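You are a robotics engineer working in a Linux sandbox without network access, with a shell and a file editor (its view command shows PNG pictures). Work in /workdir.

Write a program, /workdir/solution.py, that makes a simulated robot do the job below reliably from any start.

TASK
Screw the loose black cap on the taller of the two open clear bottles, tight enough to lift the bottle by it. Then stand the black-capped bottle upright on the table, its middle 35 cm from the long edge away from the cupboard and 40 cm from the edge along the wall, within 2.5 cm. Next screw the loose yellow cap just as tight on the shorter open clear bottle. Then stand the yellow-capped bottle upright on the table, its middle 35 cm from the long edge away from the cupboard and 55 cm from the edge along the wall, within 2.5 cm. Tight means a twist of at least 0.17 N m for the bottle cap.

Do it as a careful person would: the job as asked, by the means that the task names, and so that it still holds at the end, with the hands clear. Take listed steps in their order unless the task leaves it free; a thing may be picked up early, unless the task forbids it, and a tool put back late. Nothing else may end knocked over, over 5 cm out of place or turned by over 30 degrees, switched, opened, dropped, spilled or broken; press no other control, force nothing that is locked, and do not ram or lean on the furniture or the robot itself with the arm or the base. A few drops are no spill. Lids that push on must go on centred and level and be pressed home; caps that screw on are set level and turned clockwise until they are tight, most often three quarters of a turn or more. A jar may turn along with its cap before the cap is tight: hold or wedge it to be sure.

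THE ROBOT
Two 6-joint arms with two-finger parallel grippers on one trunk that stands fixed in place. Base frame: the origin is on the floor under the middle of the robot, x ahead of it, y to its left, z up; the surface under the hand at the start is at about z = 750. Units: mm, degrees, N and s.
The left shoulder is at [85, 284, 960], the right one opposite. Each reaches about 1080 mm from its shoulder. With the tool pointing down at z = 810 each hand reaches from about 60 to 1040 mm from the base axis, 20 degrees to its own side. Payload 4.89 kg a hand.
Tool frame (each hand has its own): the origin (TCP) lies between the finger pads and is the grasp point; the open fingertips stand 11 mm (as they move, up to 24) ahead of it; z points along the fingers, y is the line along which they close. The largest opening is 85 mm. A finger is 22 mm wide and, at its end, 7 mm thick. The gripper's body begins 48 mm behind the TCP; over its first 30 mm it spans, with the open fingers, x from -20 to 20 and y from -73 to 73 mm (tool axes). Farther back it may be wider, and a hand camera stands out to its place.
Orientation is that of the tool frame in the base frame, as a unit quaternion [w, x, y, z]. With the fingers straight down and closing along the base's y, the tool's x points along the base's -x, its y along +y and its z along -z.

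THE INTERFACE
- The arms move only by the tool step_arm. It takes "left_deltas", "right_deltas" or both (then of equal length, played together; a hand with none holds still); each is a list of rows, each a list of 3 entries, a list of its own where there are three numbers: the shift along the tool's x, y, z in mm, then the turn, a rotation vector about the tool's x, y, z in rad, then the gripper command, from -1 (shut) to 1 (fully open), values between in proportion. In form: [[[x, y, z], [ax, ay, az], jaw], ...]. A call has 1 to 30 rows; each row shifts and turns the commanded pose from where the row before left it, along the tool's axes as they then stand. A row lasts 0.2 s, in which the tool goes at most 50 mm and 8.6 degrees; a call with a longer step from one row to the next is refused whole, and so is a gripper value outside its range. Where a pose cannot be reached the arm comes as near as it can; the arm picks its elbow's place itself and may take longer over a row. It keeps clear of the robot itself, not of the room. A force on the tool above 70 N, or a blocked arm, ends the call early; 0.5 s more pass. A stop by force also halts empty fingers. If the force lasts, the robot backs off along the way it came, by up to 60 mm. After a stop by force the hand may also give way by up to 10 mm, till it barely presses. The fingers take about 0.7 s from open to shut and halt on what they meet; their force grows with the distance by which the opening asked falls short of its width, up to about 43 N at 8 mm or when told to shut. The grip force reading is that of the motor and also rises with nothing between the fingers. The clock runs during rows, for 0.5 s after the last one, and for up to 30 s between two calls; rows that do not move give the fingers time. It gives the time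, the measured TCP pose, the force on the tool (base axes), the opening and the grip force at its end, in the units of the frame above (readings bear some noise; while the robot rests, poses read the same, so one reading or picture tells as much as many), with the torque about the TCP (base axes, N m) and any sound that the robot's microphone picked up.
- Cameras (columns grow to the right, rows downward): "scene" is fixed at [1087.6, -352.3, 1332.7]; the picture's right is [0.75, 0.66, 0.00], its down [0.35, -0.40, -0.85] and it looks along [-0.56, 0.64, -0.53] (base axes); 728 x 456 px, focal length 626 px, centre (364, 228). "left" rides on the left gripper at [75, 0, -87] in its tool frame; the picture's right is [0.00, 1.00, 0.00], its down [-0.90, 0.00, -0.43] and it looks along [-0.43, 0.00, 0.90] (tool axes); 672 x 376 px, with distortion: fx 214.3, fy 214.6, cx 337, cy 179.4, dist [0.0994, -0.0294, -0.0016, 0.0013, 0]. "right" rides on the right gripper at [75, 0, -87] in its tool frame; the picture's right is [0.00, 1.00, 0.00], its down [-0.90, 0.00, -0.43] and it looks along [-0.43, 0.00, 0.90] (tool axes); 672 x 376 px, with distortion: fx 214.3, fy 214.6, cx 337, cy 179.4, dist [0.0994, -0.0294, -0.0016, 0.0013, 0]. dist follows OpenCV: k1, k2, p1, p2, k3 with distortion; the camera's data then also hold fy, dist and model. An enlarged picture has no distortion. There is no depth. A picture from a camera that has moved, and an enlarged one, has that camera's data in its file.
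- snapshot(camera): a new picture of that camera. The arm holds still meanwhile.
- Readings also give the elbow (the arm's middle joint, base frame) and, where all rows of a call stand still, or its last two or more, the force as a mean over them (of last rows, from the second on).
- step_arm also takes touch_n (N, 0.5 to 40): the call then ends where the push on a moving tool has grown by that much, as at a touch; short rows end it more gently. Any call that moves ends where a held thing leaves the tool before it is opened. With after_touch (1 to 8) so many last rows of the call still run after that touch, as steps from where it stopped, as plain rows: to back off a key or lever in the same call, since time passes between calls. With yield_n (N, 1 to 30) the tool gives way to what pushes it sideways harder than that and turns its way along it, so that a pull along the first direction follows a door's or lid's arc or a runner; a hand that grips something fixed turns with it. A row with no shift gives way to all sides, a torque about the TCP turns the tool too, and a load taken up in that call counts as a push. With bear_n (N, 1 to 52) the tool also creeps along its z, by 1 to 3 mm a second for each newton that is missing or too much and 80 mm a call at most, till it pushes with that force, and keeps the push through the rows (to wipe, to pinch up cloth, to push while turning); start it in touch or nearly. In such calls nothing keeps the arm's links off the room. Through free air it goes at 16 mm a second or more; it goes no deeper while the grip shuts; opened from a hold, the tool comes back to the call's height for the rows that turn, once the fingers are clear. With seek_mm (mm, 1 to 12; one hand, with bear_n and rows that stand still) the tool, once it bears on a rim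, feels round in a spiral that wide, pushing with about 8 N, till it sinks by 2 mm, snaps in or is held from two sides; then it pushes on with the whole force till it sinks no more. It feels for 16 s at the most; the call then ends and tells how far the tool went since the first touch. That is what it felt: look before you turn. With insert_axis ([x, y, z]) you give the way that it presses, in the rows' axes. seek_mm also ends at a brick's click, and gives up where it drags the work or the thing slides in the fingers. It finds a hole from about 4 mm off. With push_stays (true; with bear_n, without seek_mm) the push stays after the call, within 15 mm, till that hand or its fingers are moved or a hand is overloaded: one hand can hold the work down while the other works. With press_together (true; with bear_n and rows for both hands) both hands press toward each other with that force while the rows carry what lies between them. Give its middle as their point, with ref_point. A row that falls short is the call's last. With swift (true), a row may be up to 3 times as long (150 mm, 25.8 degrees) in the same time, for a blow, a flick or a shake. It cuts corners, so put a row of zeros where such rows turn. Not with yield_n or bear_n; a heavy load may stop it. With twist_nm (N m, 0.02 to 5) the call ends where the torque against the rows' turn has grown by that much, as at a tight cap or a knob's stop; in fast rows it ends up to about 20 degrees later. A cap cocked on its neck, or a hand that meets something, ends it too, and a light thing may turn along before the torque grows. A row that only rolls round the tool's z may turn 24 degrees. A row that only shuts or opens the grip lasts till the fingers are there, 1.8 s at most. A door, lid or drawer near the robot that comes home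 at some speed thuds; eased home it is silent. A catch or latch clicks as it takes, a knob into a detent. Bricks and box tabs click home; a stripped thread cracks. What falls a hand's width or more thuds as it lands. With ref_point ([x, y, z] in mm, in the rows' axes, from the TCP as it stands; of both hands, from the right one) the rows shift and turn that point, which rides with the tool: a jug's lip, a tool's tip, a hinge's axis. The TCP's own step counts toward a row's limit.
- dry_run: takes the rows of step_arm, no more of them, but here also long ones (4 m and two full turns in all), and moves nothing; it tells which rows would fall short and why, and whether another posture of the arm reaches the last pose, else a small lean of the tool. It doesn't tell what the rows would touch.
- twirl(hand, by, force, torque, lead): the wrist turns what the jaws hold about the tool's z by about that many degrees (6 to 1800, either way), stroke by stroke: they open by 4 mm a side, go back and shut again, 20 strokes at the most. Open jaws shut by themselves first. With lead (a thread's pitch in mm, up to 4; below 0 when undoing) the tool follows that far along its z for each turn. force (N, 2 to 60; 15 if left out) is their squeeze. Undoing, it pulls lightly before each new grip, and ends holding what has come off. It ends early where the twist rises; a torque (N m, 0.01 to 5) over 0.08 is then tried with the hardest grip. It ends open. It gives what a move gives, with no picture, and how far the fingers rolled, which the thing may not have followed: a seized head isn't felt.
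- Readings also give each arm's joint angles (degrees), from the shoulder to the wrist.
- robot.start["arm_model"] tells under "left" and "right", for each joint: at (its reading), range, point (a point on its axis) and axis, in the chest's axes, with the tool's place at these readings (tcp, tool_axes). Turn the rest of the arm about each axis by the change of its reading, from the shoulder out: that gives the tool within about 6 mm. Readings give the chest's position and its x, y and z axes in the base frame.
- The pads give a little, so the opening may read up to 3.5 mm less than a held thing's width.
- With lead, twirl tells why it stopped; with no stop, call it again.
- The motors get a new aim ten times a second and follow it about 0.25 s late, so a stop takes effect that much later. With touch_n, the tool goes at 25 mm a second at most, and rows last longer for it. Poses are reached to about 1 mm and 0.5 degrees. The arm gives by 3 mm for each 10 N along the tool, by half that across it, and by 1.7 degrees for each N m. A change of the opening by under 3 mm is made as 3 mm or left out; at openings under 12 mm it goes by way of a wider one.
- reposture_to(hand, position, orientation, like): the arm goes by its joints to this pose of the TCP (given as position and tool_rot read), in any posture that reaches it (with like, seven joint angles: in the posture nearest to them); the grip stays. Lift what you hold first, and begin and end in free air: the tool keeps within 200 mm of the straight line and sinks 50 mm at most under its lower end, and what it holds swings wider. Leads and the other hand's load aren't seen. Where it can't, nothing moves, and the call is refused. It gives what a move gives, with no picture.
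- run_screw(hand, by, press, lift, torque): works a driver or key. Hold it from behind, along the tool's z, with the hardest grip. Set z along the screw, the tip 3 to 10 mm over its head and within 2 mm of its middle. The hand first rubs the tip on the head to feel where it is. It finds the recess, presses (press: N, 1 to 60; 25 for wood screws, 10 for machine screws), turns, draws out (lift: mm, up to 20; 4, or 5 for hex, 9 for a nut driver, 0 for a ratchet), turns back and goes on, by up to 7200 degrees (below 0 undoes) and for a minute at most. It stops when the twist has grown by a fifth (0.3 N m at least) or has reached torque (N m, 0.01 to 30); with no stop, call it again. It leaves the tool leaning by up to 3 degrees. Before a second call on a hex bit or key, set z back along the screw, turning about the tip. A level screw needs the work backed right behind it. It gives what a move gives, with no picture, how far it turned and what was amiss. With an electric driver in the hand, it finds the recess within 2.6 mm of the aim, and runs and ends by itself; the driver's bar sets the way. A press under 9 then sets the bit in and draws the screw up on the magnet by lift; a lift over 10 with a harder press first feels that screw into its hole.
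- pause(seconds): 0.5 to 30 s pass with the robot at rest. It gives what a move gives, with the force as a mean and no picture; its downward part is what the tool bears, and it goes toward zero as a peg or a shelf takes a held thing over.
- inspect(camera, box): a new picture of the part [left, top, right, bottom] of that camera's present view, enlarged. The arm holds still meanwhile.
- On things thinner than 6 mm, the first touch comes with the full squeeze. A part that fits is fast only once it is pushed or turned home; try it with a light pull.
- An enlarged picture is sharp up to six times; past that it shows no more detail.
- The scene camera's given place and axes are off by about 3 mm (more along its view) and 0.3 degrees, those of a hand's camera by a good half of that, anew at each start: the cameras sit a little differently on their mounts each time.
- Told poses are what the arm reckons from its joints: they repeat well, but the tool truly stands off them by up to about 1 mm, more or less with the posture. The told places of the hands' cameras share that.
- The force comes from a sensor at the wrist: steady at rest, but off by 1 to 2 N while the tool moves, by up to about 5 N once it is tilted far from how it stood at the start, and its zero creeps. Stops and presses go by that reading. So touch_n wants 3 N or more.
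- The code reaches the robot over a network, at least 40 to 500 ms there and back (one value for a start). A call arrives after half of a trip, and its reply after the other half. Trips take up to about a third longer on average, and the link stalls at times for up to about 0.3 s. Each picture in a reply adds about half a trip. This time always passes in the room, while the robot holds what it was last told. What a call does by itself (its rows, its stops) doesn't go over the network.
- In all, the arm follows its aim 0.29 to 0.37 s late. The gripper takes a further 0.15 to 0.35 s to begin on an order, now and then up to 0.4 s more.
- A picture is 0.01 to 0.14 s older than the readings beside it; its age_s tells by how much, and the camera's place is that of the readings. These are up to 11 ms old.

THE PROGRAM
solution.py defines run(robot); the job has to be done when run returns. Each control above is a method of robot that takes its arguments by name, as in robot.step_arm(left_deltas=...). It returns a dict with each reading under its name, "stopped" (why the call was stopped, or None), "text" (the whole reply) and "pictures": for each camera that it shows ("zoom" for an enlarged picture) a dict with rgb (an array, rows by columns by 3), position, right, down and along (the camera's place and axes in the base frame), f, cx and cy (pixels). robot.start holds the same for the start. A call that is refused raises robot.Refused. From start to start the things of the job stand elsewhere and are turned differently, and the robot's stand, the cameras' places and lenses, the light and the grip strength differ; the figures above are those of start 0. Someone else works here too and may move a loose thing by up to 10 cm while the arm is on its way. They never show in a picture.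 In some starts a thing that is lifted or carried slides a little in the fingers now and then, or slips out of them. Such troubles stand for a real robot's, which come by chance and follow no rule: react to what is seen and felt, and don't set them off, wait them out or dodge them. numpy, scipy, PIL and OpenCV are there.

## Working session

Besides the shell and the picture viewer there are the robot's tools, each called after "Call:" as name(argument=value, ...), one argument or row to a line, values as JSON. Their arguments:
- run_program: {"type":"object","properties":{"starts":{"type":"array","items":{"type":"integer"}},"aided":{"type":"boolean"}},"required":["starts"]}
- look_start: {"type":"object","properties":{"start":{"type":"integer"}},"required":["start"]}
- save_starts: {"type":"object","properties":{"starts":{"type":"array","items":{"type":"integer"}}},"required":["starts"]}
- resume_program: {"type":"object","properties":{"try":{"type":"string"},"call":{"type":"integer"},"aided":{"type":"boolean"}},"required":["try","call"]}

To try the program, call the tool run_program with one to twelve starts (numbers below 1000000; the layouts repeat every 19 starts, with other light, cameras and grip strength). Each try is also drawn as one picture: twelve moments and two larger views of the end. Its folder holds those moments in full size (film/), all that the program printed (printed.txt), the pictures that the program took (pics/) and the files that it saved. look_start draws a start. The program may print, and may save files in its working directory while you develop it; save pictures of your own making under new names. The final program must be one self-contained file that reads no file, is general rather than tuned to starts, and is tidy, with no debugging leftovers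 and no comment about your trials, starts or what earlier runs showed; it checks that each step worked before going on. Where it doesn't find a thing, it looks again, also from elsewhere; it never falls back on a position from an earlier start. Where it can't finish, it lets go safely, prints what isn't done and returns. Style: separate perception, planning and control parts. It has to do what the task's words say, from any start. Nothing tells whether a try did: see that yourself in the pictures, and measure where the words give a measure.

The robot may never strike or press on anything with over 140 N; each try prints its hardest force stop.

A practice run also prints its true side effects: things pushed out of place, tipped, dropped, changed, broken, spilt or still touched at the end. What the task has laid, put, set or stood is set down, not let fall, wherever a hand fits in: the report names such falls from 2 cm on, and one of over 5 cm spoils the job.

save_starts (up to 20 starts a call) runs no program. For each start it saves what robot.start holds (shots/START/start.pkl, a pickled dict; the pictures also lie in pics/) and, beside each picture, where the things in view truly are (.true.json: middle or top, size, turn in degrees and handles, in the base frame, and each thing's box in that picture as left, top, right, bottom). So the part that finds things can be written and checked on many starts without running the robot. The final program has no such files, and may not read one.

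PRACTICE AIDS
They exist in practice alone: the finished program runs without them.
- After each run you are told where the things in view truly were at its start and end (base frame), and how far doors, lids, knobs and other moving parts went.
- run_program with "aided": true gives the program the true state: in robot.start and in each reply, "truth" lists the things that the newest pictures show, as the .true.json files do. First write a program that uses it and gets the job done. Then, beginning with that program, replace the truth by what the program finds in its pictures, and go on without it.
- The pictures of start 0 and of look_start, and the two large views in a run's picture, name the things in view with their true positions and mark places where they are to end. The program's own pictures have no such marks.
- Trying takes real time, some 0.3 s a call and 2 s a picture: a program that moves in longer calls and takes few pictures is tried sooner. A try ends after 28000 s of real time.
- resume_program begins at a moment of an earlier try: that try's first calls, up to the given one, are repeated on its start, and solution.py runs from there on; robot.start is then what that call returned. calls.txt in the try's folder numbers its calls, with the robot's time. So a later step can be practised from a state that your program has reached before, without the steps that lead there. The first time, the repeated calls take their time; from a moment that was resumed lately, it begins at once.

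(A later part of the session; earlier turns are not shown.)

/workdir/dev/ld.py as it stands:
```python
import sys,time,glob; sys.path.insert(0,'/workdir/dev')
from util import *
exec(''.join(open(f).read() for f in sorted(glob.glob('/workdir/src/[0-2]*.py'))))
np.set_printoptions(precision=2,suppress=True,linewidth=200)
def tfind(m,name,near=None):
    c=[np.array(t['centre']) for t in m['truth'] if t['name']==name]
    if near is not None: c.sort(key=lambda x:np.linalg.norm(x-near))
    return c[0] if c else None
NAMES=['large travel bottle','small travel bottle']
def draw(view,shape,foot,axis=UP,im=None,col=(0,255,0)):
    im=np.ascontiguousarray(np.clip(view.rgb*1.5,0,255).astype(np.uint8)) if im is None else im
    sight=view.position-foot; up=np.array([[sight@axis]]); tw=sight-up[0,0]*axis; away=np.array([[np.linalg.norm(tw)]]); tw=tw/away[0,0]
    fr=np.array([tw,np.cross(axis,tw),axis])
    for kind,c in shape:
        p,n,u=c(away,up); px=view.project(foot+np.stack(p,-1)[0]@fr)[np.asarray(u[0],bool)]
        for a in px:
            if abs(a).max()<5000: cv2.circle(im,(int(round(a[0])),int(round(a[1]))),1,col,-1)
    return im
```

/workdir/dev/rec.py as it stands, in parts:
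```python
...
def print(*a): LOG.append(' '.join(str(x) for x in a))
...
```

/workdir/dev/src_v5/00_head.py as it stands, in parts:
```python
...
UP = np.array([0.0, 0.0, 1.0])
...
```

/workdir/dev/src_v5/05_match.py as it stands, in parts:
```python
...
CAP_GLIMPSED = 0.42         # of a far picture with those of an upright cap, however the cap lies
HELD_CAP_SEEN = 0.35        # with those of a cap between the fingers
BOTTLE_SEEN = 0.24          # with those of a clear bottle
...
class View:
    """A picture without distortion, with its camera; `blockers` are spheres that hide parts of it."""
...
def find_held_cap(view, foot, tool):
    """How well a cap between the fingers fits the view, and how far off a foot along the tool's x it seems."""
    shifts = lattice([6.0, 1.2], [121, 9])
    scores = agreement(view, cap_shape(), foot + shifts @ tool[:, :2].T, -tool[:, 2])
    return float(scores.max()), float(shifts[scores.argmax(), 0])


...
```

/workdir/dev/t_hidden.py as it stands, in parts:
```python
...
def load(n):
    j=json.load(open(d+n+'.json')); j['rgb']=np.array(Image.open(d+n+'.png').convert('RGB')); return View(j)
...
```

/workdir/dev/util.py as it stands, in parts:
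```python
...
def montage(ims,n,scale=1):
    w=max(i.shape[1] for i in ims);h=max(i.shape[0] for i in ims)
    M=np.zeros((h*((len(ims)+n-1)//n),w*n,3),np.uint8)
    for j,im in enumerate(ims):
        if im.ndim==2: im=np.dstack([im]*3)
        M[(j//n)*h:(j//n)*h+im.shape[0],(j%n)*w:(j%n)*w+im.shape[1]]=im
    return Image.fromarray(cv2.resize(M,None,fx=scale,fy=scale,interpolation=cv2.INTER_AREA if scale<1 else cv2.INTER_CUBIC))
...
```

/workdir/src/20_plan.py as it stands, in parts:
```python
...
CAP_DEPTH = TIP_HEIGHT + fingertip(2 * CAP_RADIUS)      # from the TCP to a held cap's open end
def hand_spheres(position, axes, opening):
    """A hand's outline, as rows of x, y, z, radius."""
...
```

View /workdir/dev/held.png

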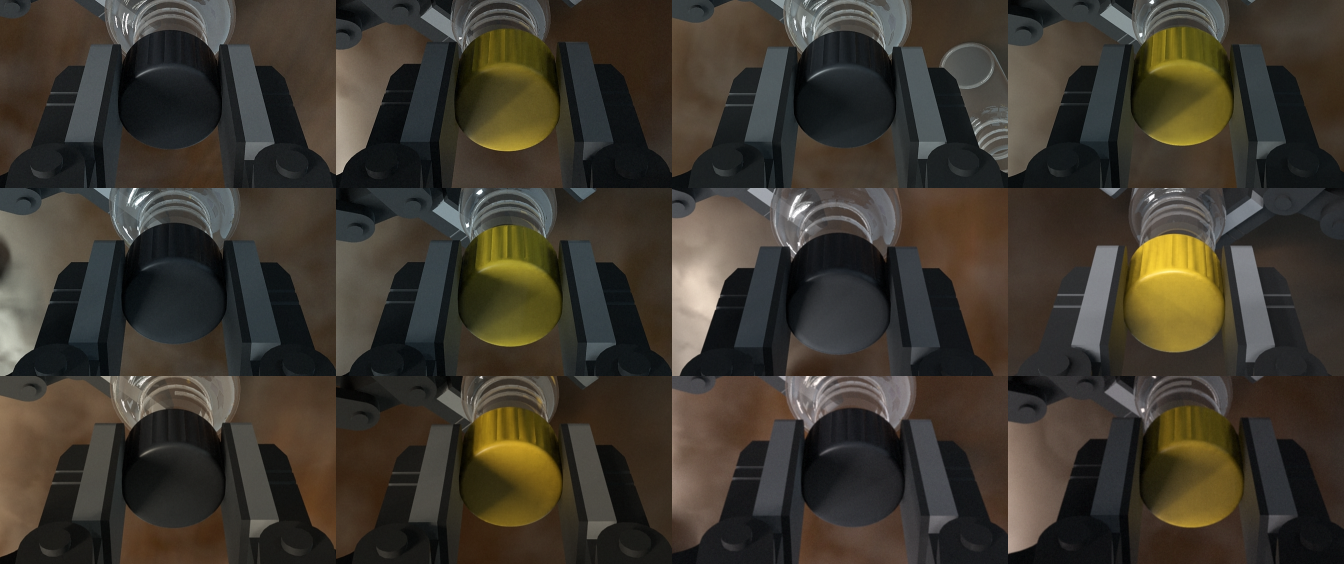

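```bash
cd /workdir && grep -h -B1 "has slid" runs/01*/log.txt | grep "held cap"; cat > dev/t_held2.py <<'E'
from ld import *
out=[];ims=[]
for d in sorted(glob.glob('/workdir/runs/01[1-9]_*')+glob.glob('/workdir/runs/023_*')):
    for f in sorted(glob.glob(d+'/pics/*_zoom.json')):
        j=json.load(open(f)); z=j['position'][2]-87-CAP_DEPTH-7-750
        if abs(j['along'][2]+0.9)<0.02 and min(abs(z-105.5),abs(z-70))<2.0 and j['f']>700:
            j['rgb']=np.array(Image.open(f[:-5]+'.png').convert('RGB'))
            y=np.array(j['right']); y[2]=0; y/=np.linalg.norm(y); tool=np.column_stack([np.cross(y,-UP),y,-UP])
            tcp=np.array(j['position'])-tool@[75,0,-87]
            v=View(j,blockers=hand_spheres(tcp,tool,23))
            fit,off=find_held_cap(v,tcp+CAP_DEPTH*tool[:,2],tool)
            out.append((round(fit,2),round(off,1),'K' if z>90 else 'Y',d[-16:],j['rgb']))
out.sort(key=lambda r:r[0])
print(len(out),[r[:4] for r in out[:16]]); print([r[:4] for r in out if abs(r[1])>3.5])
for k in 'KY': print(k,np.percentile([r[0] for r in out if r[2]==k],[0,5,25,50,100]))
sel=out[:8]+[r for r in out[8:] if abs(r[1])>3.5][:4]
ims=[cv2.putText(cv2.resize(r[4],(336,188),interpolation=cv2.INTER_AREA),'%s %s %s'%(r[0],r[1],r[3][-10:]),(4,182),0,0.5,(255,255,255)) for r in sel]
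montage(ims,4).save('/workdir/dev/held.png')
E
cd dev && python3 t_held2.py
```

```text
   197 held cap [-2.5 57.4]
   189 held cap [-2.6 52.4]
117 [(0.05, -3.2, 'K', '/runs/014_start1'), (0.06, -6.0, 'K', '/runs/013_start5'), (0.06, -2.1, 'K', 'ns/017_start6845'), (0.08, -5.6, 'K', '/runs/014_start5'), (0.08, 0.0, 'K', 'ns/017_start2281'), (0.29, 1.4, 'K', 'uns/016_start136'), (0.31, -1.1, 'Y', 'uns/016_start136'), (0.33, 0.9, 'K', '/018_start942659'), (0.34, 1.1, 'K', 'uns/012_start125'), (0.34, 0.0, 'K', '/runs/014_start4'), (0.35, 1.8, 'K', 'runs/015_start19'), (0.35, 1.7, 'K', 's/017_start11409'), (0.36, 0.5, 'Y', '/023_start942659'), (0.37, 0.2, 'K', '/runs/013_start0'), (0.37, 0.8, 'Y', '/runs/013_start5'), (0.37, 3.0, 'Y', 'ns/017_start1140')]
[(0.06, -6.0, 'K', '/runs/013_start5'), (0.08, -5.6, 'K', '/runs/014_start5'), (0.46, -4.8, 'Y', 'ns/017_start4563'), (0.68, -4.6, 'Y', 'ns/017_start4563')]
K [0.05 0.08 0.42 0.52 0.67]
Y [0.31 0.37 0.46 0.52 0.72]
```

View /workdir/dev/held.png

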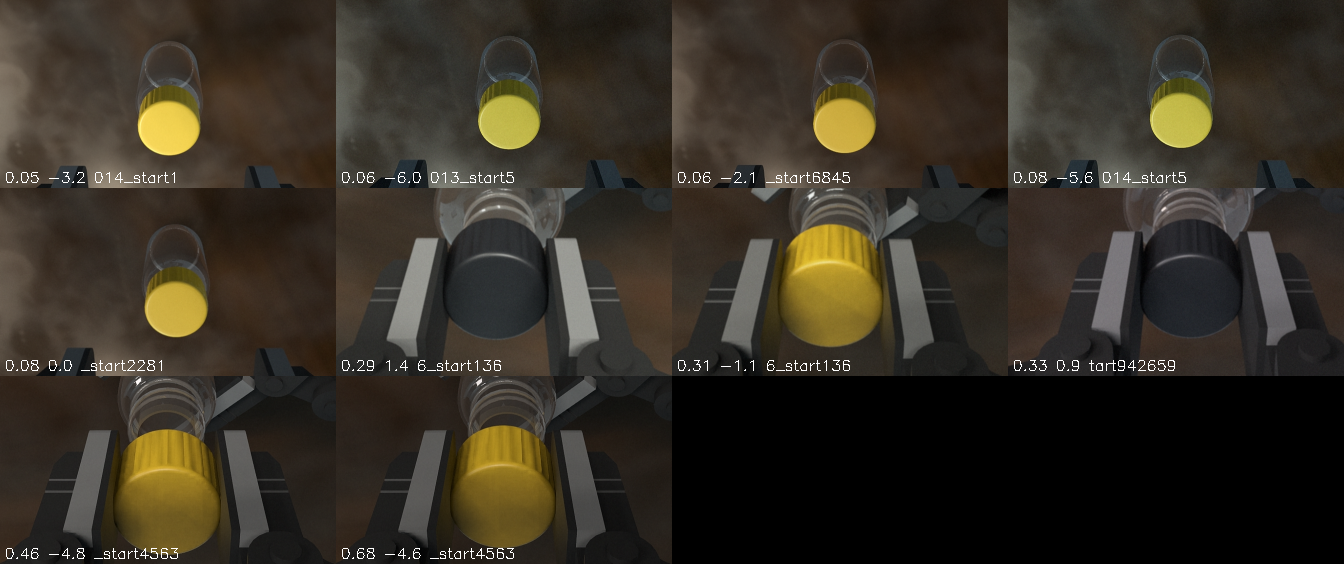

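```bash
cd /workdir && sed -i 's/^HELD_CAP_SEEN = 0.35 /HELD_CAP_SEEN = 0.30 /' src/05_match.py src/00_head.py && grep -n "HELD_CAP_SEEN =" src/*.py && ./mk.sh && awk 'length>120' solution.py | wc -l && grep -c "truth\|pickle\|low_stretch" solution.py; diff -r dev/src_v5 src; rm -rf dev/src_v6; cp -r src dev/src_v6; md5sum solution.py; python3 -c "
import random
random.seed(77)
ks=list(range(19)); random.shuffle(ks)
print([random.randrange(1000,50000)*19+k for k in ks+[10]])"
```

```text
src/05_match.py:7:HELD_CAP_SEEN = 0.30        # with those of a cap between the fingers
1524 solution.py
0
0
diff -r dev/src_v5/05_match.py src/05_match.py
7c7
< HELD_CAP_SEEN = 0.35        # with those of a cap between the fingers
---
> HELD_CAP_SEEN = 0.30        # with those of a cap between the fingers
diff -r dev/src_v5/20_plan.py src/20_plan.py
9a10,11
> LAST_LOOK = 20.0            # and again from this far, plus the radius of what it takes
> CAMERA_PLACE = (75.0, 0.0, -87.0)       # on a hand, in its tool's axes
11a14
> NEAR_CLEARANCE = 15.0       # on a cap's way to its neck
12a16
> BESIDE = 65.0               # a cap is raised this far from its bottle
157a162,167
>     def sight(self, xy):
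>         """The cone from the camera, at its last look, to near where the fingertips are going, as spheres."""
>         camera = self.pose(xy, LAST_LOOK + NECK_RADIUS)[0] + self.axes @ CAMERA_PLACE
>         tips = self.pose(xy)[0] + fingertip(2 * CAP_RADIUS) * self.axes[:, 2]
>         return np.linspace([*camera, 0.0], [*tips, CAP_RADIUS], 16)[:-3]
> 
193,194c203,204
<         """Whether the left hand can come down to a grip with this much room."""
<         return (room.gap_along(grip.spheres(xy), [0 * UP, HOVER * UP]) > least
---
>         """Whether the left hand can come down to a grip with this much room, and see what it takes."""
>         return (room.gap_along(grip.spheres(xy), [0 * UP, HOVER * UP]) > least and room.gaps(grip.sight(xy))[0] > 0
207,211c217,228
<     def low_stretch(self, room, opening, start, end):
<         """The last pose that the left hand reaches on its way toward `end` without rising."""
<         poses = poses_between(start, (np.r_[end[0][:2], start[0][2]], end[1]), 15.0)
<         wanted = min(self.gap(room, start, opening), CLEARANCE + 5)
<         return list(takewhile(lambda pose: self.gap(room, pose, opening) >= wanted, poses))[-1]
---
>     def way_to_neck(self, room, opening, start, on_rim, heading):
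>         """The pose beside a held bottle to which a cap is brought without rising, and the axes to set it on with.
> 
>         They leave the shortest way and the least turn to be made high over the table.
>         """
>         wanted, ways = min(self.gap(room, start, opening), NEAR_CLEARANCE), []
>         for part, side in product((-0.5, 0.5), range(0, 360, 20)):
>             aim = np.r_[on_rim[:2], start[0][2]] + BESIDE * direction(side), top_axes(heading + part * STROKE)
>             poses = takewhile(lambda pose: self.gap(room, pose, opening) >= wanted, poses_between(start, aim, 12.0))
>             last = list(poses)[-1]
>             ways.append((apart(last[0], on_rim) + abs(bearing(last[1]) - bearing(aim[1]))[0], len(ways), last, aim[1]))
>         return min(ways)[2:]
diff -r dev/src_v5/40_job.py src/40_job.py
179c179
<         top.move(*grip.pose(self.look_at(thing), 20 + radius), stride=25)
---
>         top.move(*grip.pose(self.look_at(thing), LAST_LOOK + radius), stride=25)
275c275
<             self.seat_cap(bottle, rim, axes)
---
>             self.seat_cap(bottle, rim, heading)
309c309
<     def seat_cap(self, bottle, rim, axes):
---
>     def seat_cap(self, bottle, rim, heading):
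317,318c317,319
<             top.move(*self.planner.low_stretch(self.room(), top.width, top.pose, (on_rim, axes)), stride=30)
<             self.travel(on_rim + 24 * UP, axes, lowest=TABLE_Z)
---
>             beside, axes = self.planner.way_to_neck(self.room(), top.width, top.pose, on_rim, heading)
>             top.move(*beside, stride=30)
>             self.travel(on_rim + 18 * UP, axes, on_rim[2] + 18, NEAR_CLEARANCE)
39b727d478c3a47bc187f6a11298f417  solution.py
[638056, 234013, 257120, 650693, 502832, 246701, 431767, 419294, 165067, 127565, 705086, 343182, 683887, 603814, 274230, 299903, 257684, 108500, 119803, 268195]
```

Call:
run_program(
  starts=[638056,234013,257120,650693,502832,246701,431767,419294,165067,127565],
  aided=false,
)

```text
start 638056: the program ran to its end; ended at 673 s after 387 calls; force stops 0; side effects: none; picture: runs/024_start638056/film.png
truly, at the start (base frame, mm): large travel bottle middle [673.0, 124.0, 803.0], turned 103.0 degrees; table top top [1000.0, -25.0, 750.0], turned 0.0 degrees; small travel bottle middle [716.0, -48.0, 785.0], turned 118.0 degrees; bottle cap middle [650.0, 230.0, 758.0], turned 0.0 degrees; jar lid middle [890.0, -200.0, 779.0], turned 0.0 degrees; bottle cap middle [900.0, -330.0, 831.0], turned -85.0 degrees; travel jar middle [890.0, -200.0, 766.0], turned 0.0 degrees; bottle cap middle [650.0, 60.0, 758.0], turned 0.0 degrees; medium travel bottle middle [900.0, -330.0, 793.0], turned -85.0 degrees; bottle cap middle [990.0, -335.0, 831.0], turned -95.0 degrees
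truly, at the end (base frame, mm): large travel bottle middle [882.0, 201.0, 803.0], turned 105.0 degrees; table top top [1000.0, -25.0, 750.0], turned 0.0 degrees; small travel bottle middle [880.0, 51.0, 785.0], turned 116.0 degrees; bottle cap middle [880.0, 51.0, 816.0], turned 28.0 degrees; bottle cap middle [900.0, -330.0, 831.0], turned -85.0 degrees; bottle cap middle [882.0, 201.0, 851.0], turned 89.0 degrees; jar lid middle [890.0, -200.0, 779.0], turned 0.0 degrees; medium travel bottle middle [900.0, -330.0, 793.0], turned -85.0 degrees; travel jar middle [890.0, -200.0, 766.0], turned 0.0 degrees
truly, parts that move: kitchen scale tare button slides from 0 (shut) to 2 (open) mm: -0 at the start, -0 to -0 on the way, -0 at the end; white spray button slides from 0 (shut) to 5 (open) mm: -0 at the start, -0 to -0 on the way, -0 at the end; blue spray button slides from 0 (shut) to 5 (open) mm: -0 at the start, -0 to -0 on the way, -0 at the end
The black cap is tight.
The taller bottle stands at its place.
The yellow cap is tight.
The shorter bottle stands at its place.
The job is done.

start 234013: the program ran to its end; ended at 666 s after 380 calls; force stops 0; side effects: none; picture: runs/024_start234013/film.png
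truly, at the start (base frame, mm): large travel bottle middle [757.0, 162.0, 803.0], turned 88.0 degrees; table top top [1000.0, 25.0, 750.0], turned 0.0 degrees; small travel bottle middle [805.0, -27.0, 785.0], turned -68.0 degrees; bottle cap middle [650.0, 280.0, 758.0], turned 0.0 degrees; bottle cap middle [650.0, 110.0, 758.0], turned 0.0 degrees; jar lid middle [890.0, -150.0, 779.0], turned 0.0 degrees; travel jar middle [890.0, -150.0, 766.0], turned 0.0 degrees; bottle cap middle [900.0, -280.0, 831.0], turned -85.0 degrees
truly, at the end (base frame, mm): large travel bottle middle [885.0, 248.0, 803.0], turned 94.0 degrees; table top top [1000.0, 25.0, 750.0], turned 0.0 degrees; small travel bottle middle [883.0, 101.0, 785.0], turned -69.0 degrees; bottle cap middle [883.0, 101.0, 816.0], turned 26.0 degrees; bottle cap middle [900.0, -280.0, 831.0], turned -85.0 degrees; medium travel bottle middle [900.0, -280.0, 793.0], turned -85.0 degrees; bottle cap middle [885.0, 248.0, 851.0], turned 109.0 degrees; jar lid middle [890.0, -150.0, 779.0], turned 0.0 degrees; travel jar middle [890.0, -150.0, 766.0], turned 0.0 degrees; kitchen scale tare button middle [854.0, -515.0, 769.0], slid to -0.0 (shut 0.0, open 2.0)
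truly, parts that move: kitchen scale tare button slides from 0 (shut) to 2 (open) mm: -0 at the start, -0 to -0 on the way, -0 at the end; white spray button slides from 0 (shut) to 5 (open) mm: -0 at the start, -0 to -0 on the way, -0 at the end; blue spray button slides from 0 (shut) to 5 (open) mm: -0 at the start, -0 to -0 on the way, -0 at the end
The black cap is tight.
The taller bottle stands at its place.
The yellow cap is tight.
The shorter bottle stands at its place.
The job is done.

start 257120: the program ran to its end; ended at 539 s after 389 calls; force stops 0; side effects: none; picture: runs/024_start257120/film.png
truly, at the start (base frame, mm): large travel bottle middle [753.0, 174.0, 803.0], turned 96.0 degrees; table top top [1000.0, 25.0, 750.0], turned 0.0 degrees; small travel bottle middle [786.0, 4.0, 785.0], turned 167.0 degrees; bottle cap middle [650.0, 280.0, 758.0], turned 0.0 degrees; bottle cap middle [650.0, 110.0, 758.0], turned 0.0 degrees; white spray button middle [999.0, 496.0, 859.0], slid to -0.0 (shut 0.0, open 5.0); spray hood middle [999.0, 496.0, 856.0], turned -25.0 degrees
truly, at the end (base frame, mm): large travel bottle middle [885.0, 256.0, 803.0], turned 94.0 degrees; table top top [1000.0, 25.0, 750.0], turned 0.0 degrees; small travel bottle middle [883.0, 104.0, 785.0], turned 167.0 degrees; bottle cap middle [883.0, 104.0, 816.0], turned 30.0 degrees; bottle cap middle [900.0, -280.0, 831.0], turned -85.0 degrees; medium travel bottle middle [900.0, -280.0, 793.0], turned -85.0 degrees; jar lid middle [890.0, -150.0, 779.0], turned 0.0 degrees; bottle cap middle [885.0, 256.0, 851.0], turned 24.0 degrees; travel jar middle [890.0, -150.0, 766.0], turned 0.0 degrees; kitchen scale tare button middle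 [854.0, -515.0, 769.0], slid to -0.0 (shut 0.0, open 2.0)
truly, parts that move: white spray button slides from 0 (shut) to 5 (open) mm: -0 at the start, -0 to -0 on the way, -0 at the end; kitchen scale tare button slides from 0 (shut) to 2 (open) mm: -0 at the start, -0 to -0 on the way, -0 at the end; blue spray button slides from 0 (shut) to 5 (open) mm: -0 at the start, -0 to -0 on the way, -0 at the end
The black cap is tight.
The taller bottle stands at its place.
The yellow cap is tight.
The shorter bottle stands at its place.
The job is done.

start 650693: the program ran to its end; ended at 538 s after 384 calls; force stops 0; side effects: none; picture: runs/024_start650693/film.png
truly, at the start (base frame, mm): large travel bottle middle [853.0, 219.0, 803.0], turned 122.0 degrees; table top top [1000.0, 25.0, 750.0], turned 0.0 degrees; small travel bottle middle [712.0, 3.0, 785.0], turned -39.0 degrees; bottle cap middle [650.0, 280.0, 758.0], turned 0.0 degrees; bottle cap middle [650.0, 110.0, 758.0], turned 0.0 degrees
truly, at the end (base frame, mm): large travel bottle middle [885.0, 249.0, 803.0], turned 122.0 degrees; table top top [1000.0, 25.0, 750.0], turned 0.0 degrees; small travel bottle middle [883.0, 99.0, 785.0], turned -39.0 degrees; bottle cap middle [883.0, 99.0, 816.0], turned 33.0 degrees; bottle cap middle [900.0, -280.0, 831.0], turned -85.0 degrees; medium travel bottle middle [900.0, -280.0, 793.0], turned -85.0 degrees; bottle cap middle [885.0, 249.0, 851.0], turned 58.0 degrees; jar lid middle [890.0, -150.0, 779.0], turned 0.0 degrees; travel jar middle [890.0, -150.0, 766.0], turned 0.0 degrees; kitchen scale tare button middle [854.0, -515.0, 769.0], slid to -0.0 (shut 0.0, open 2.0)
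truly, parts that move: kitchen scale tare button slides from 0 (shut) to 2 (open) mm: -0 at the start, -0 to -0 on the way, -0 at the end; white spray button slides from 0 (shut) to 5 (open) mm: -0 at the start, -0 to -0 on the way, -0 at the end; blue spray button slides from 0 (shut) to 5 (open) mm: -0 at the start, -0 to -0 on the way, -0 at the end; pump swivel turns from 0 (shut) to 360 (open) degrees: 0 at the start, 0 to 0 on the way, 0 at the end; soap pump slides from 0 (shut) to 11 (open) mm: -0 at the start, -0 to -0 on the way, -0 at the end
The black cap is tight.
The taller bottle stands at its place.
The yellow cap is tight.
The shorter bottle stands at its place.
The job is done.

start 502832: the program ran to its end; ended at 610 s after 392 calls; force stops 0; side effects: none; picture: runs/024_start502832/film.png
truly, at the start (base frame, mm): large travel bottle middle [718.0, 196.0, 803.0], turned 37.0 degrees; table top top [1000.0, -25.0, 750.0], turned 0.0 degrees; small travel bottle middle [707.0, -89.0, 785.0], turned -22.0 degrees; bottle cap middle [650.0, 230.0, 758.0], turned 0.0 degrees; bottle cap middle [650.0, 60.0, 758.0], turned 0.0 degrees; jar lid middle [890.0, -200.0, 779.0], turned 0.0 degrees
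truly, at the end (base frame, mm): large travel bottle middle [884.0, 196.0, 803.0], turned 35.0 degrees; table top top [1000.0, -25.0, 750.0], turned 0.0 degrees; small travel bottle middle [883.0, 48.0, 785.0], turned -21.0 degrees; bottle cap middle [883.0, 48.0, 816.0], turned 107.0 degrees; bottle cap middle [900.0, -330.0, 831.0], turned -85.0 degrees; bottle cap middle [884.0, 196.0, 851.0], turned 10.0 degrees; jar lid middle [890.0, -200.0, 779.0], turned 0.0 degrees; medium travel bottle middle [900.0, -330.0, 793.0], turned -85.0 degrees; travel jar middle [890.0, -200.0, 766.0], turned 0.0 degrees
truly, parts that move: white spray button slides from 0 (shut) to 5 (open) mm: -0 at the start, -0 to -0 on the way, -0 at the end; blue spray button slides from 0 (shut) to 5 (open) mm: -0 at the start, -0 to -0 on the way, -0 at the end; kitchen scale tare button slides from 0 (shut) to 2 (open) mm: -0 at the start, -0 to -0 on the way, -0 at the end
The black cap is tight.
The taller bottle stands at its place.
The yellow cap is tight.
The shorter bottle stands at its place.
The job is done.

start 246701: the program ran to its end; ended at 703 s after 390 calls; force stops 0; side effects: none; picture: runs/024_start246701/film.png
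truly, at the start (base frame, mm): large travel bottle middle [704.0, 171.0, 803.0], turned -61.0 degrees; table top top [950.0, -25.0, 750.0], turned 0.0 degrees; small travel bottle middle [773.0, -33.0, 785.0], turned -23.0 degrees; bottle cap middle [600.0, 60.0, 758.0], turned 0.0 degrees; bottle cap middle [600.0, 230.0, 758.0], turned 0.0 degrees; white spray button middle [949.0, 446.0, 859.0], slid to -0.0 (shut 0.0, open 5.0); spray hood middle [949.0, 446.0, 856.0], turned -25.0 degrees; spray top middle [949.0, 446.0, 803.0], turned -25.0 degrees; slim spray bottle middle [949.0, 446.0, 795.0], turned -25.0 degrees; blue spray button middle [1011.0, 436.0, 874.0], slid to -0.0 (shut 0.0, open 5.0); jar lid middle [840.0, -200.0, 779.0], turned 0.0 degrees; spray top middle [1011.0, 436.0, 811.0], turned 20.0 degrees; travel jar middle [840.0, -200.0, 766.0], turned 0.0 degrees
truly, at the end (base frame, mm): large travel bottle middle [833.0, 204.0, 803.0], turned -63.0 degrees; table top top [950.0, -25.0, 750.0], turned 0.0 degrees; small travel bottle middle [832.0, 54.0, 785.0], turned -23.0 degrees; bottle cap middle [832.0, 54.0, 816.0], turned 27.0 degrees; bottle cap middle [850.0, -330.0, 831.0], turned -85.0 degrees; bottle cap middle [833.0, 204.0, 851.0], turned 46.0 degrees; jar lid middle [840.0, -200.0, 779.0], turned 0.0 degrees; medium travel bottle middle [850.0, -330.0, 793.0], turned -85.0 degrees; travel jar middle [840.0, -200.0, 766.0], turned 0.0 degrees; bottle cap middle [940.0, -335.0, 831.0], turned -95.0 degrees; kitchen scale tare button middle [804.0, -565.0, 769.0], slid to -0.0 (shut 0.0, open 2.0); medium travel bottle middle [940.0, -335.0, 793.0], turned -95.0 degrees
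truly, parts that move: white spray button slides from 0 (shut) to 5 (open) mm: -0 at the start, -0 to -0 on the way, -0 at the end; blue spray button slides from 0 (shut) to 5 (open) mm: -0 at the start, -0 to -0 on the way, -0 at the end; kitchen scale tare button slides from 0 (shut) to 2 (open) mm: -0 at the start, -0 to -0 on the way, -0 at the end; pump swivel turns from 0 (shut) to 360 (open) degrees: 0 at the start, 0 to 0 on the way, 0 at the end; soap pump slides from 0 (shut) to 11 (open) mm: -0 at the start, -0 to -0 on the way, -0 at the end
The black cap is tight.
The taller bottle stands at its place.
The yellow cap is tight.
The shorter bottle stands at its place.
The job is done.

start 431767: the program ran to its end; ended at 643 s after 391 calls; force stops 0; side effects: none; picture: runs/024_start431767/film.png
truly, at the start (base frame, mm): large travel bottle middle [798.0, 220.0, 803.0], turned 85.0 degrees; table top top [1000.0, 25.0, 750.0], turned 0.0 degrees; small travel bottle middle [816.0, 74.0, 785.0], turned 32.0 degrees; bottle cap middle [650.0, 280.0, 758.0], turned 0.0 degrees; bottle cap middle [650.0, 110.0, 758.0], turned 0.0 degrees; jar lid middle [890.0, -150.0, 779.0], turned 0.0 degrees; bottle cap middle [900.0, -280.0, 831.0], turned -85.0 degrees; travel jar middle [890.0, -150.0, 766.0], turned 0.0 degrees
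truly, at the end (base frame, mm): large travel bottle middle [880.0, 253.0, 803.0], turned 85.0 degrees; table top top [1000.0, 25.0, 750.0], turned 0.0 degrees; small travel bottle middle [881.0, 101.0, 785.0], turned 30.0 degrees; bottle cap middle [881.0, 101.0, 816.0], turned 31.0 degrees; bottle cap middle [900.0, -280.0, 831.0], turned -85.0 degrees; medium travel bottle middle [900.0, -280.0, 793.0], turned -85.0 degrees; bottle cap middle [880.0, 253.0, 851.0], turned 26.0 degrees; jar lid middle [890.0, -150.0, 779.0], turned 0.0 degrees; travel jar middle [890.0, -150.0, 766.0], turned 0.0 degrees; kitchen scale tare button middle [854.0, -515.0, 769.0], slid to -0.0 (shut 0.0, open 2.0)
truly, parts that move: kitchen scale tare button slides from 0 (shut) to 2 (open) mm: -0 at the start, -0 to -0 on the way, -0 at the end; white spray button slides from 0 (shut) to 5 (open) mm: -0 at the start, -0 to -0 on the way, -0 at the end; blue spray button slides from 0 (shut) to 5 (open) mm: -0 at the start, -0 to -0 on the way, -0 at the end
The black cap is tight.
The taller bottle stands at its place.
The yellow cap is tight.
The shorter bottle stands at its place.
The job is done.

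start 419294: the program ran to its end; ended at 658 s after 486 calls; force stops 0; side effects: none; picture: runs/024_start419294/film.png
truly, at the start (base frame, mm): large travel bottle middle [694.0, 219.0, 803.0], turned -116.0 degrees; table top top [1000.0, 25.0, 750.0], turned 0.0 degrees; small travel bottle middle [724.0, -21.0, 785.0], turned -159.0 degrees; bottle cap middle [650.0, 280.0, 758.0], turned 0.0 degrees; bottle cap middle [900.0, -280.0, 831.0], turned -85.0 degrees; bottle cap middle [650.0, 110.0, 758.0], turned 0.0 degrees; jar lid middle [890.0, -150.0, 779.0], turned 0.0 degrees; travel jar middle [890.0, -150.0, 766.0], turned 0.0 degrees; white spray button middle [999.0, 496.0, 859.0], slid to -0.0 (shut 0.0, open 5.0); spray hood middle [999.0, 496.0, 856.0], turned -25.0 degrees; medium travel bottle middle [900.0, -280.0, 793.0], turned -85.0 degrees; spray top middle [999.0, 496.0, 803.0], turned -25.0 degrees
truly, at the end (base frame, mm): large travel bottle middle [881.0, 250.0, 803.0], turned -112.0 degrees; table top top [1000.0, 25.0, 750.0], turned 0.0 degrees; small travel bottle middle [880.0, 101.0, 785.0], turned -164.0 degrees; bottle cap middle [880.0, 101.0, 816.0], turned 172.0 degrees; jar lid middle [890.0, -150.0, 779.0], turned 0.0 degrees; travel jar middle [890.0, -150.0, 766.0], turned 0.0 degrees; bottle cap middle [900.0, -280.0, 831.0], turned -85.0 degrees; medium travel bottle middle [900.0, -280.0, 793.0], turned -85.0 degrees; bottle cap middle [881.0, 250.0, 851.0], turned 33.0 degrees; kitchen scale tare button middle [854.0, -515.0, 769.0], slid to -0.0 (shut 0.0, open 2.0)
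truly, parts that move: white spray button slides from 0 (shut) to 5 (open) mm: -0 at the start, -0 to -0 on the way, -0 at the end; kitchen scale tare button slides from 0 (shut) to 2 (open) mm: -0 at the start, -0 to -0 on the way, -0 at the end; blue spray button slides from 0 (shut) to 5 (open) mm: -0 at the start, -0 to -0 on the way, -0 at the end; soap pump slides from 0 (shut) to 11 (open) mm: -0 at the start, -0 to -0 on the way, -0 at the end
Looking again: the held thing slipped out.
The black cap is tight.
The taller bottle stands at its place.
The yellow cap is tight.
The shorter bottle stands at its place.
The job is done.

start 165067: the program ran to its end; ended at 699 s after 390 calls; force stops 0; side effects: none; picture: runs/024_start165067/film.png
truly, at the start (base frame, mm): large travel bottle middle [781.0, 130.0, 803.0], turned -27.0 degrees; table top top [1000.0, -25.0, 750.0], turned 0.0 degrees; small travel bottle middle [680.0, 1.0, 785.0], turned 45.0 degrees; bottle cap middle [650.0, 230.0, 758.0], turned 0.0 degrees; white spray button middle [999.0, 446.0, 859.0], slid to -0.0 (shut 0.0, open 5.0); spray hood middle [999.0, 446.0, 856.0], turned -25.0 degrees; spray top middle [999.0, 446.0, 803.0], turned -25.0 degrees; slim spray bottle middle [999.0, 446.0, 795.0], turned -25.0 degrees; bottle cap middle [650.0, 60.0, 758.0], turned 0.0 degrees; spray top middle [1061.0, 436.0, 811.0], turned 20.0 degrees; tall spray bottle middle [1061.0, 436.0, 803.0], turned 20.0 degrees
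truly, at the end (base frame, mm): large travel bottle middle [885.0, 200.0, 803.0], turned -28.0 degrees; table top top [1000.0, -25.0, 750.0], turned 0.0 degrees; small travel bottle middle [883.0, 52.0, 785.0], turned 46.0 degrees; bottle cap middle [883.0, 52.0, 816.0], turned 85.0 degrees; bottle cap middle [900.0, -330.0, 831.0], turned -85.0 degrees; bottle cap middle [885.0, 200.0, 851.0], turned 102.0 degrees; jar lid middle [890.0, -200.0, 779.0], turned 0.0 degrees; medium travel bottle middle [900.0, -330.0, 793.0], turned -85.0 degrees; travel jar middle [890.0, -200.0, 766.0], turned 0.0 degrees
truly, parts that move: white spray button slides from 0 (shut) to 5 (open) mm: -0 at the start, -0 to -0 on the way, -0 at the end; blue spray button slides from 0 (shut) to 5 (open) mm: -0 at the start, -0 to -0 on the way, -0 at the end
The black cap is tight.
The taller bottle stands at its place.
The yellow cap is tight.
The shorter bottle stands at its place.
The job is done.

start 127565: the program ran to its end; ended at 589 s after 388 calls; force stops 0; side effects: none; picture: runs/024_start127565/film.png
truly, at the start (base frame, mm): large travel bottle middle [822.0, 240.0, 803.0], turned 56.0 degrees; table top top [1000.0, 25.0, 750.0], turned 0.0 degrees; small travel bottle middle [790.0, -5.0, 785.0], turned -43.0 degrees; bottle cap middle [650.0, 280.0, 758.0], turned 0.0 degrees; bottle cap middle [650.0, 110.0, 758.0], turned 0.0 degrees; jar lid middle [890.0, -150.0, 779.0], turned 0.0 degrees; travel jar middle [890.0, -150.0, 766.0], turned 0.0 degrees; bottle cap middle [900.0, -280.0, 831.0], turned -85.0 degrees; medium travel bottle middle [900.0, -280.0, 793.0], turned -85.0 degrees
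truly, at the end (base frame, mm): large travel bottle middle [884.0, 254.0, 803.0], turned 54.0 degrees; table top top [1000.0, 25.0, 750.0], turned 0.0 degrees; small travel bottle middle [884.0, 105.0, 785.0], turned -41.0 degrees; bottle cap middle [884.0, 105.0, 816.0], turned 30.0 degrees; bottle cap middle [900.0, -280.0, 831.0], turned -85.0 degrees; medium travel bottle middle [900.0, -280.0, 793.0], turned -85.0 degrees; jar lid middle [890.0, -150.0, 779.0], turned 0.0 degrees; bottle cap middle [884.0, 254.0, 851.0], turned 33.0 degrees; travel jar middle [890.0, -150.0, 766.0], turned 0.0 degrees; kitchen scale tare button middle [854.0, -515.0, 769.0], slid to -0.0 (shut 0.0, open 2.0)
truly, parts that move: kitchen scale tare button slides from 0 (shut) to 2 (open) mm: -0 at the start, -0 to -0 on the way, -0 at the end; white spray button slides from 0 (shut) to 5 (open) mm: -0 at the start, -0 to -0 on the way, -0 at the end; blue spray button slides from 0 (shut) to 5 (open) mm: -0 at the start, -0 to -0 on the way, -0 at the end; pump swivel turns from 0 (shut) to 360 (open) degrees: 0 at the start, 0 to 0 on the way, 0 at the end
The black cap is tight.
The taller bottle stands at its place.
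The yellow cap is tight.
The shorter bottle stands at its place.
The job is done.
```

```bash
cd /workdir && python3 - <<'E'
import numpy as np
R={638056:((1000,-25),(882,201),(880,51)),234013:((1000,25),(885,248),(883,101)),257120:((1000,25),(885,256),(883,104)),
650693:((1000,25),(885,249),(883,99)),502832:((1000,-25),(884,196),(883,48)),246701:((950,-25),(833,204),(832,54)),
431767:((1000,25),(880,253),(881,101)),419294:((1000,25),(881,250),(880,101)),165067:((1000,-25),(885,200),(883,52)),127565:((1000,25),(884,254),(884,105))}
print([(s%19,float(round(np.linalg.norm(np.array(t)+(-120,225)-a),1)),float(round(np.linalg.norm(np.array(t)+(-120,75)-b),1))) for s,(t,a,b) in R.items()])
E
awk '{print $1,$2,$4}' runs/024_start419294/calls.txt | python3 -c "
import sys
rows=[l.split() for l in sys.stdin]
s=''.join({'step_arm':'s','pause':'p','snapshot':'S','inspect':'I','reposture_to':'R'}.get(r[2],'?') for r in rows)
for i in range(0,len(s),100): print(i, rows[i][1], s[i:i+100])
"
```

```text
[(17, 2.2, 1.0), (9, 5.4, 3.2), (12, 7.8, 5.0), (0, 5.1, 3.2), (16, 5.7, 3.6), (5, 5.0, 4.5), (11, 3.0, 1.4), (2, 1.0, 1.0), (14, 5.0, 3.6), (18, 5.7, 6.4)]
0 1.3 sRSSSSIISIISIIsSIIsIsIsIsIsIssIsIssssssssIssIssIsssIsIsssIsIssssssssssssssssSIISIISIIsSIIsIssIssIsss
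100 144.6 IsIsssIsIsssssssIssssppsppsssppsppsssppsppsssppsppsssppssssppsppsppsppsppsppsppsppsppsppsppsppsppspp
200 281.0 sppsppsppsppsssssssssssSIISIISIIsSIIssIsIssssssssIssssSIISIISIIssSIIsIssIssIssssIsssIssssIsIsssssssI
300 426.7 ssssppsppsssppsppssssppsppsssppsppsssppssssppsppsppsppsppsppsppsppsppsppsppsppsppsppsppsppsppsppspps
400 560.8 ppsppsppsppsppsppsppsppsppsppsssssssssssSIISIISIIsSIIssIsIssssssssIssssssSIISIISIIsSII
```

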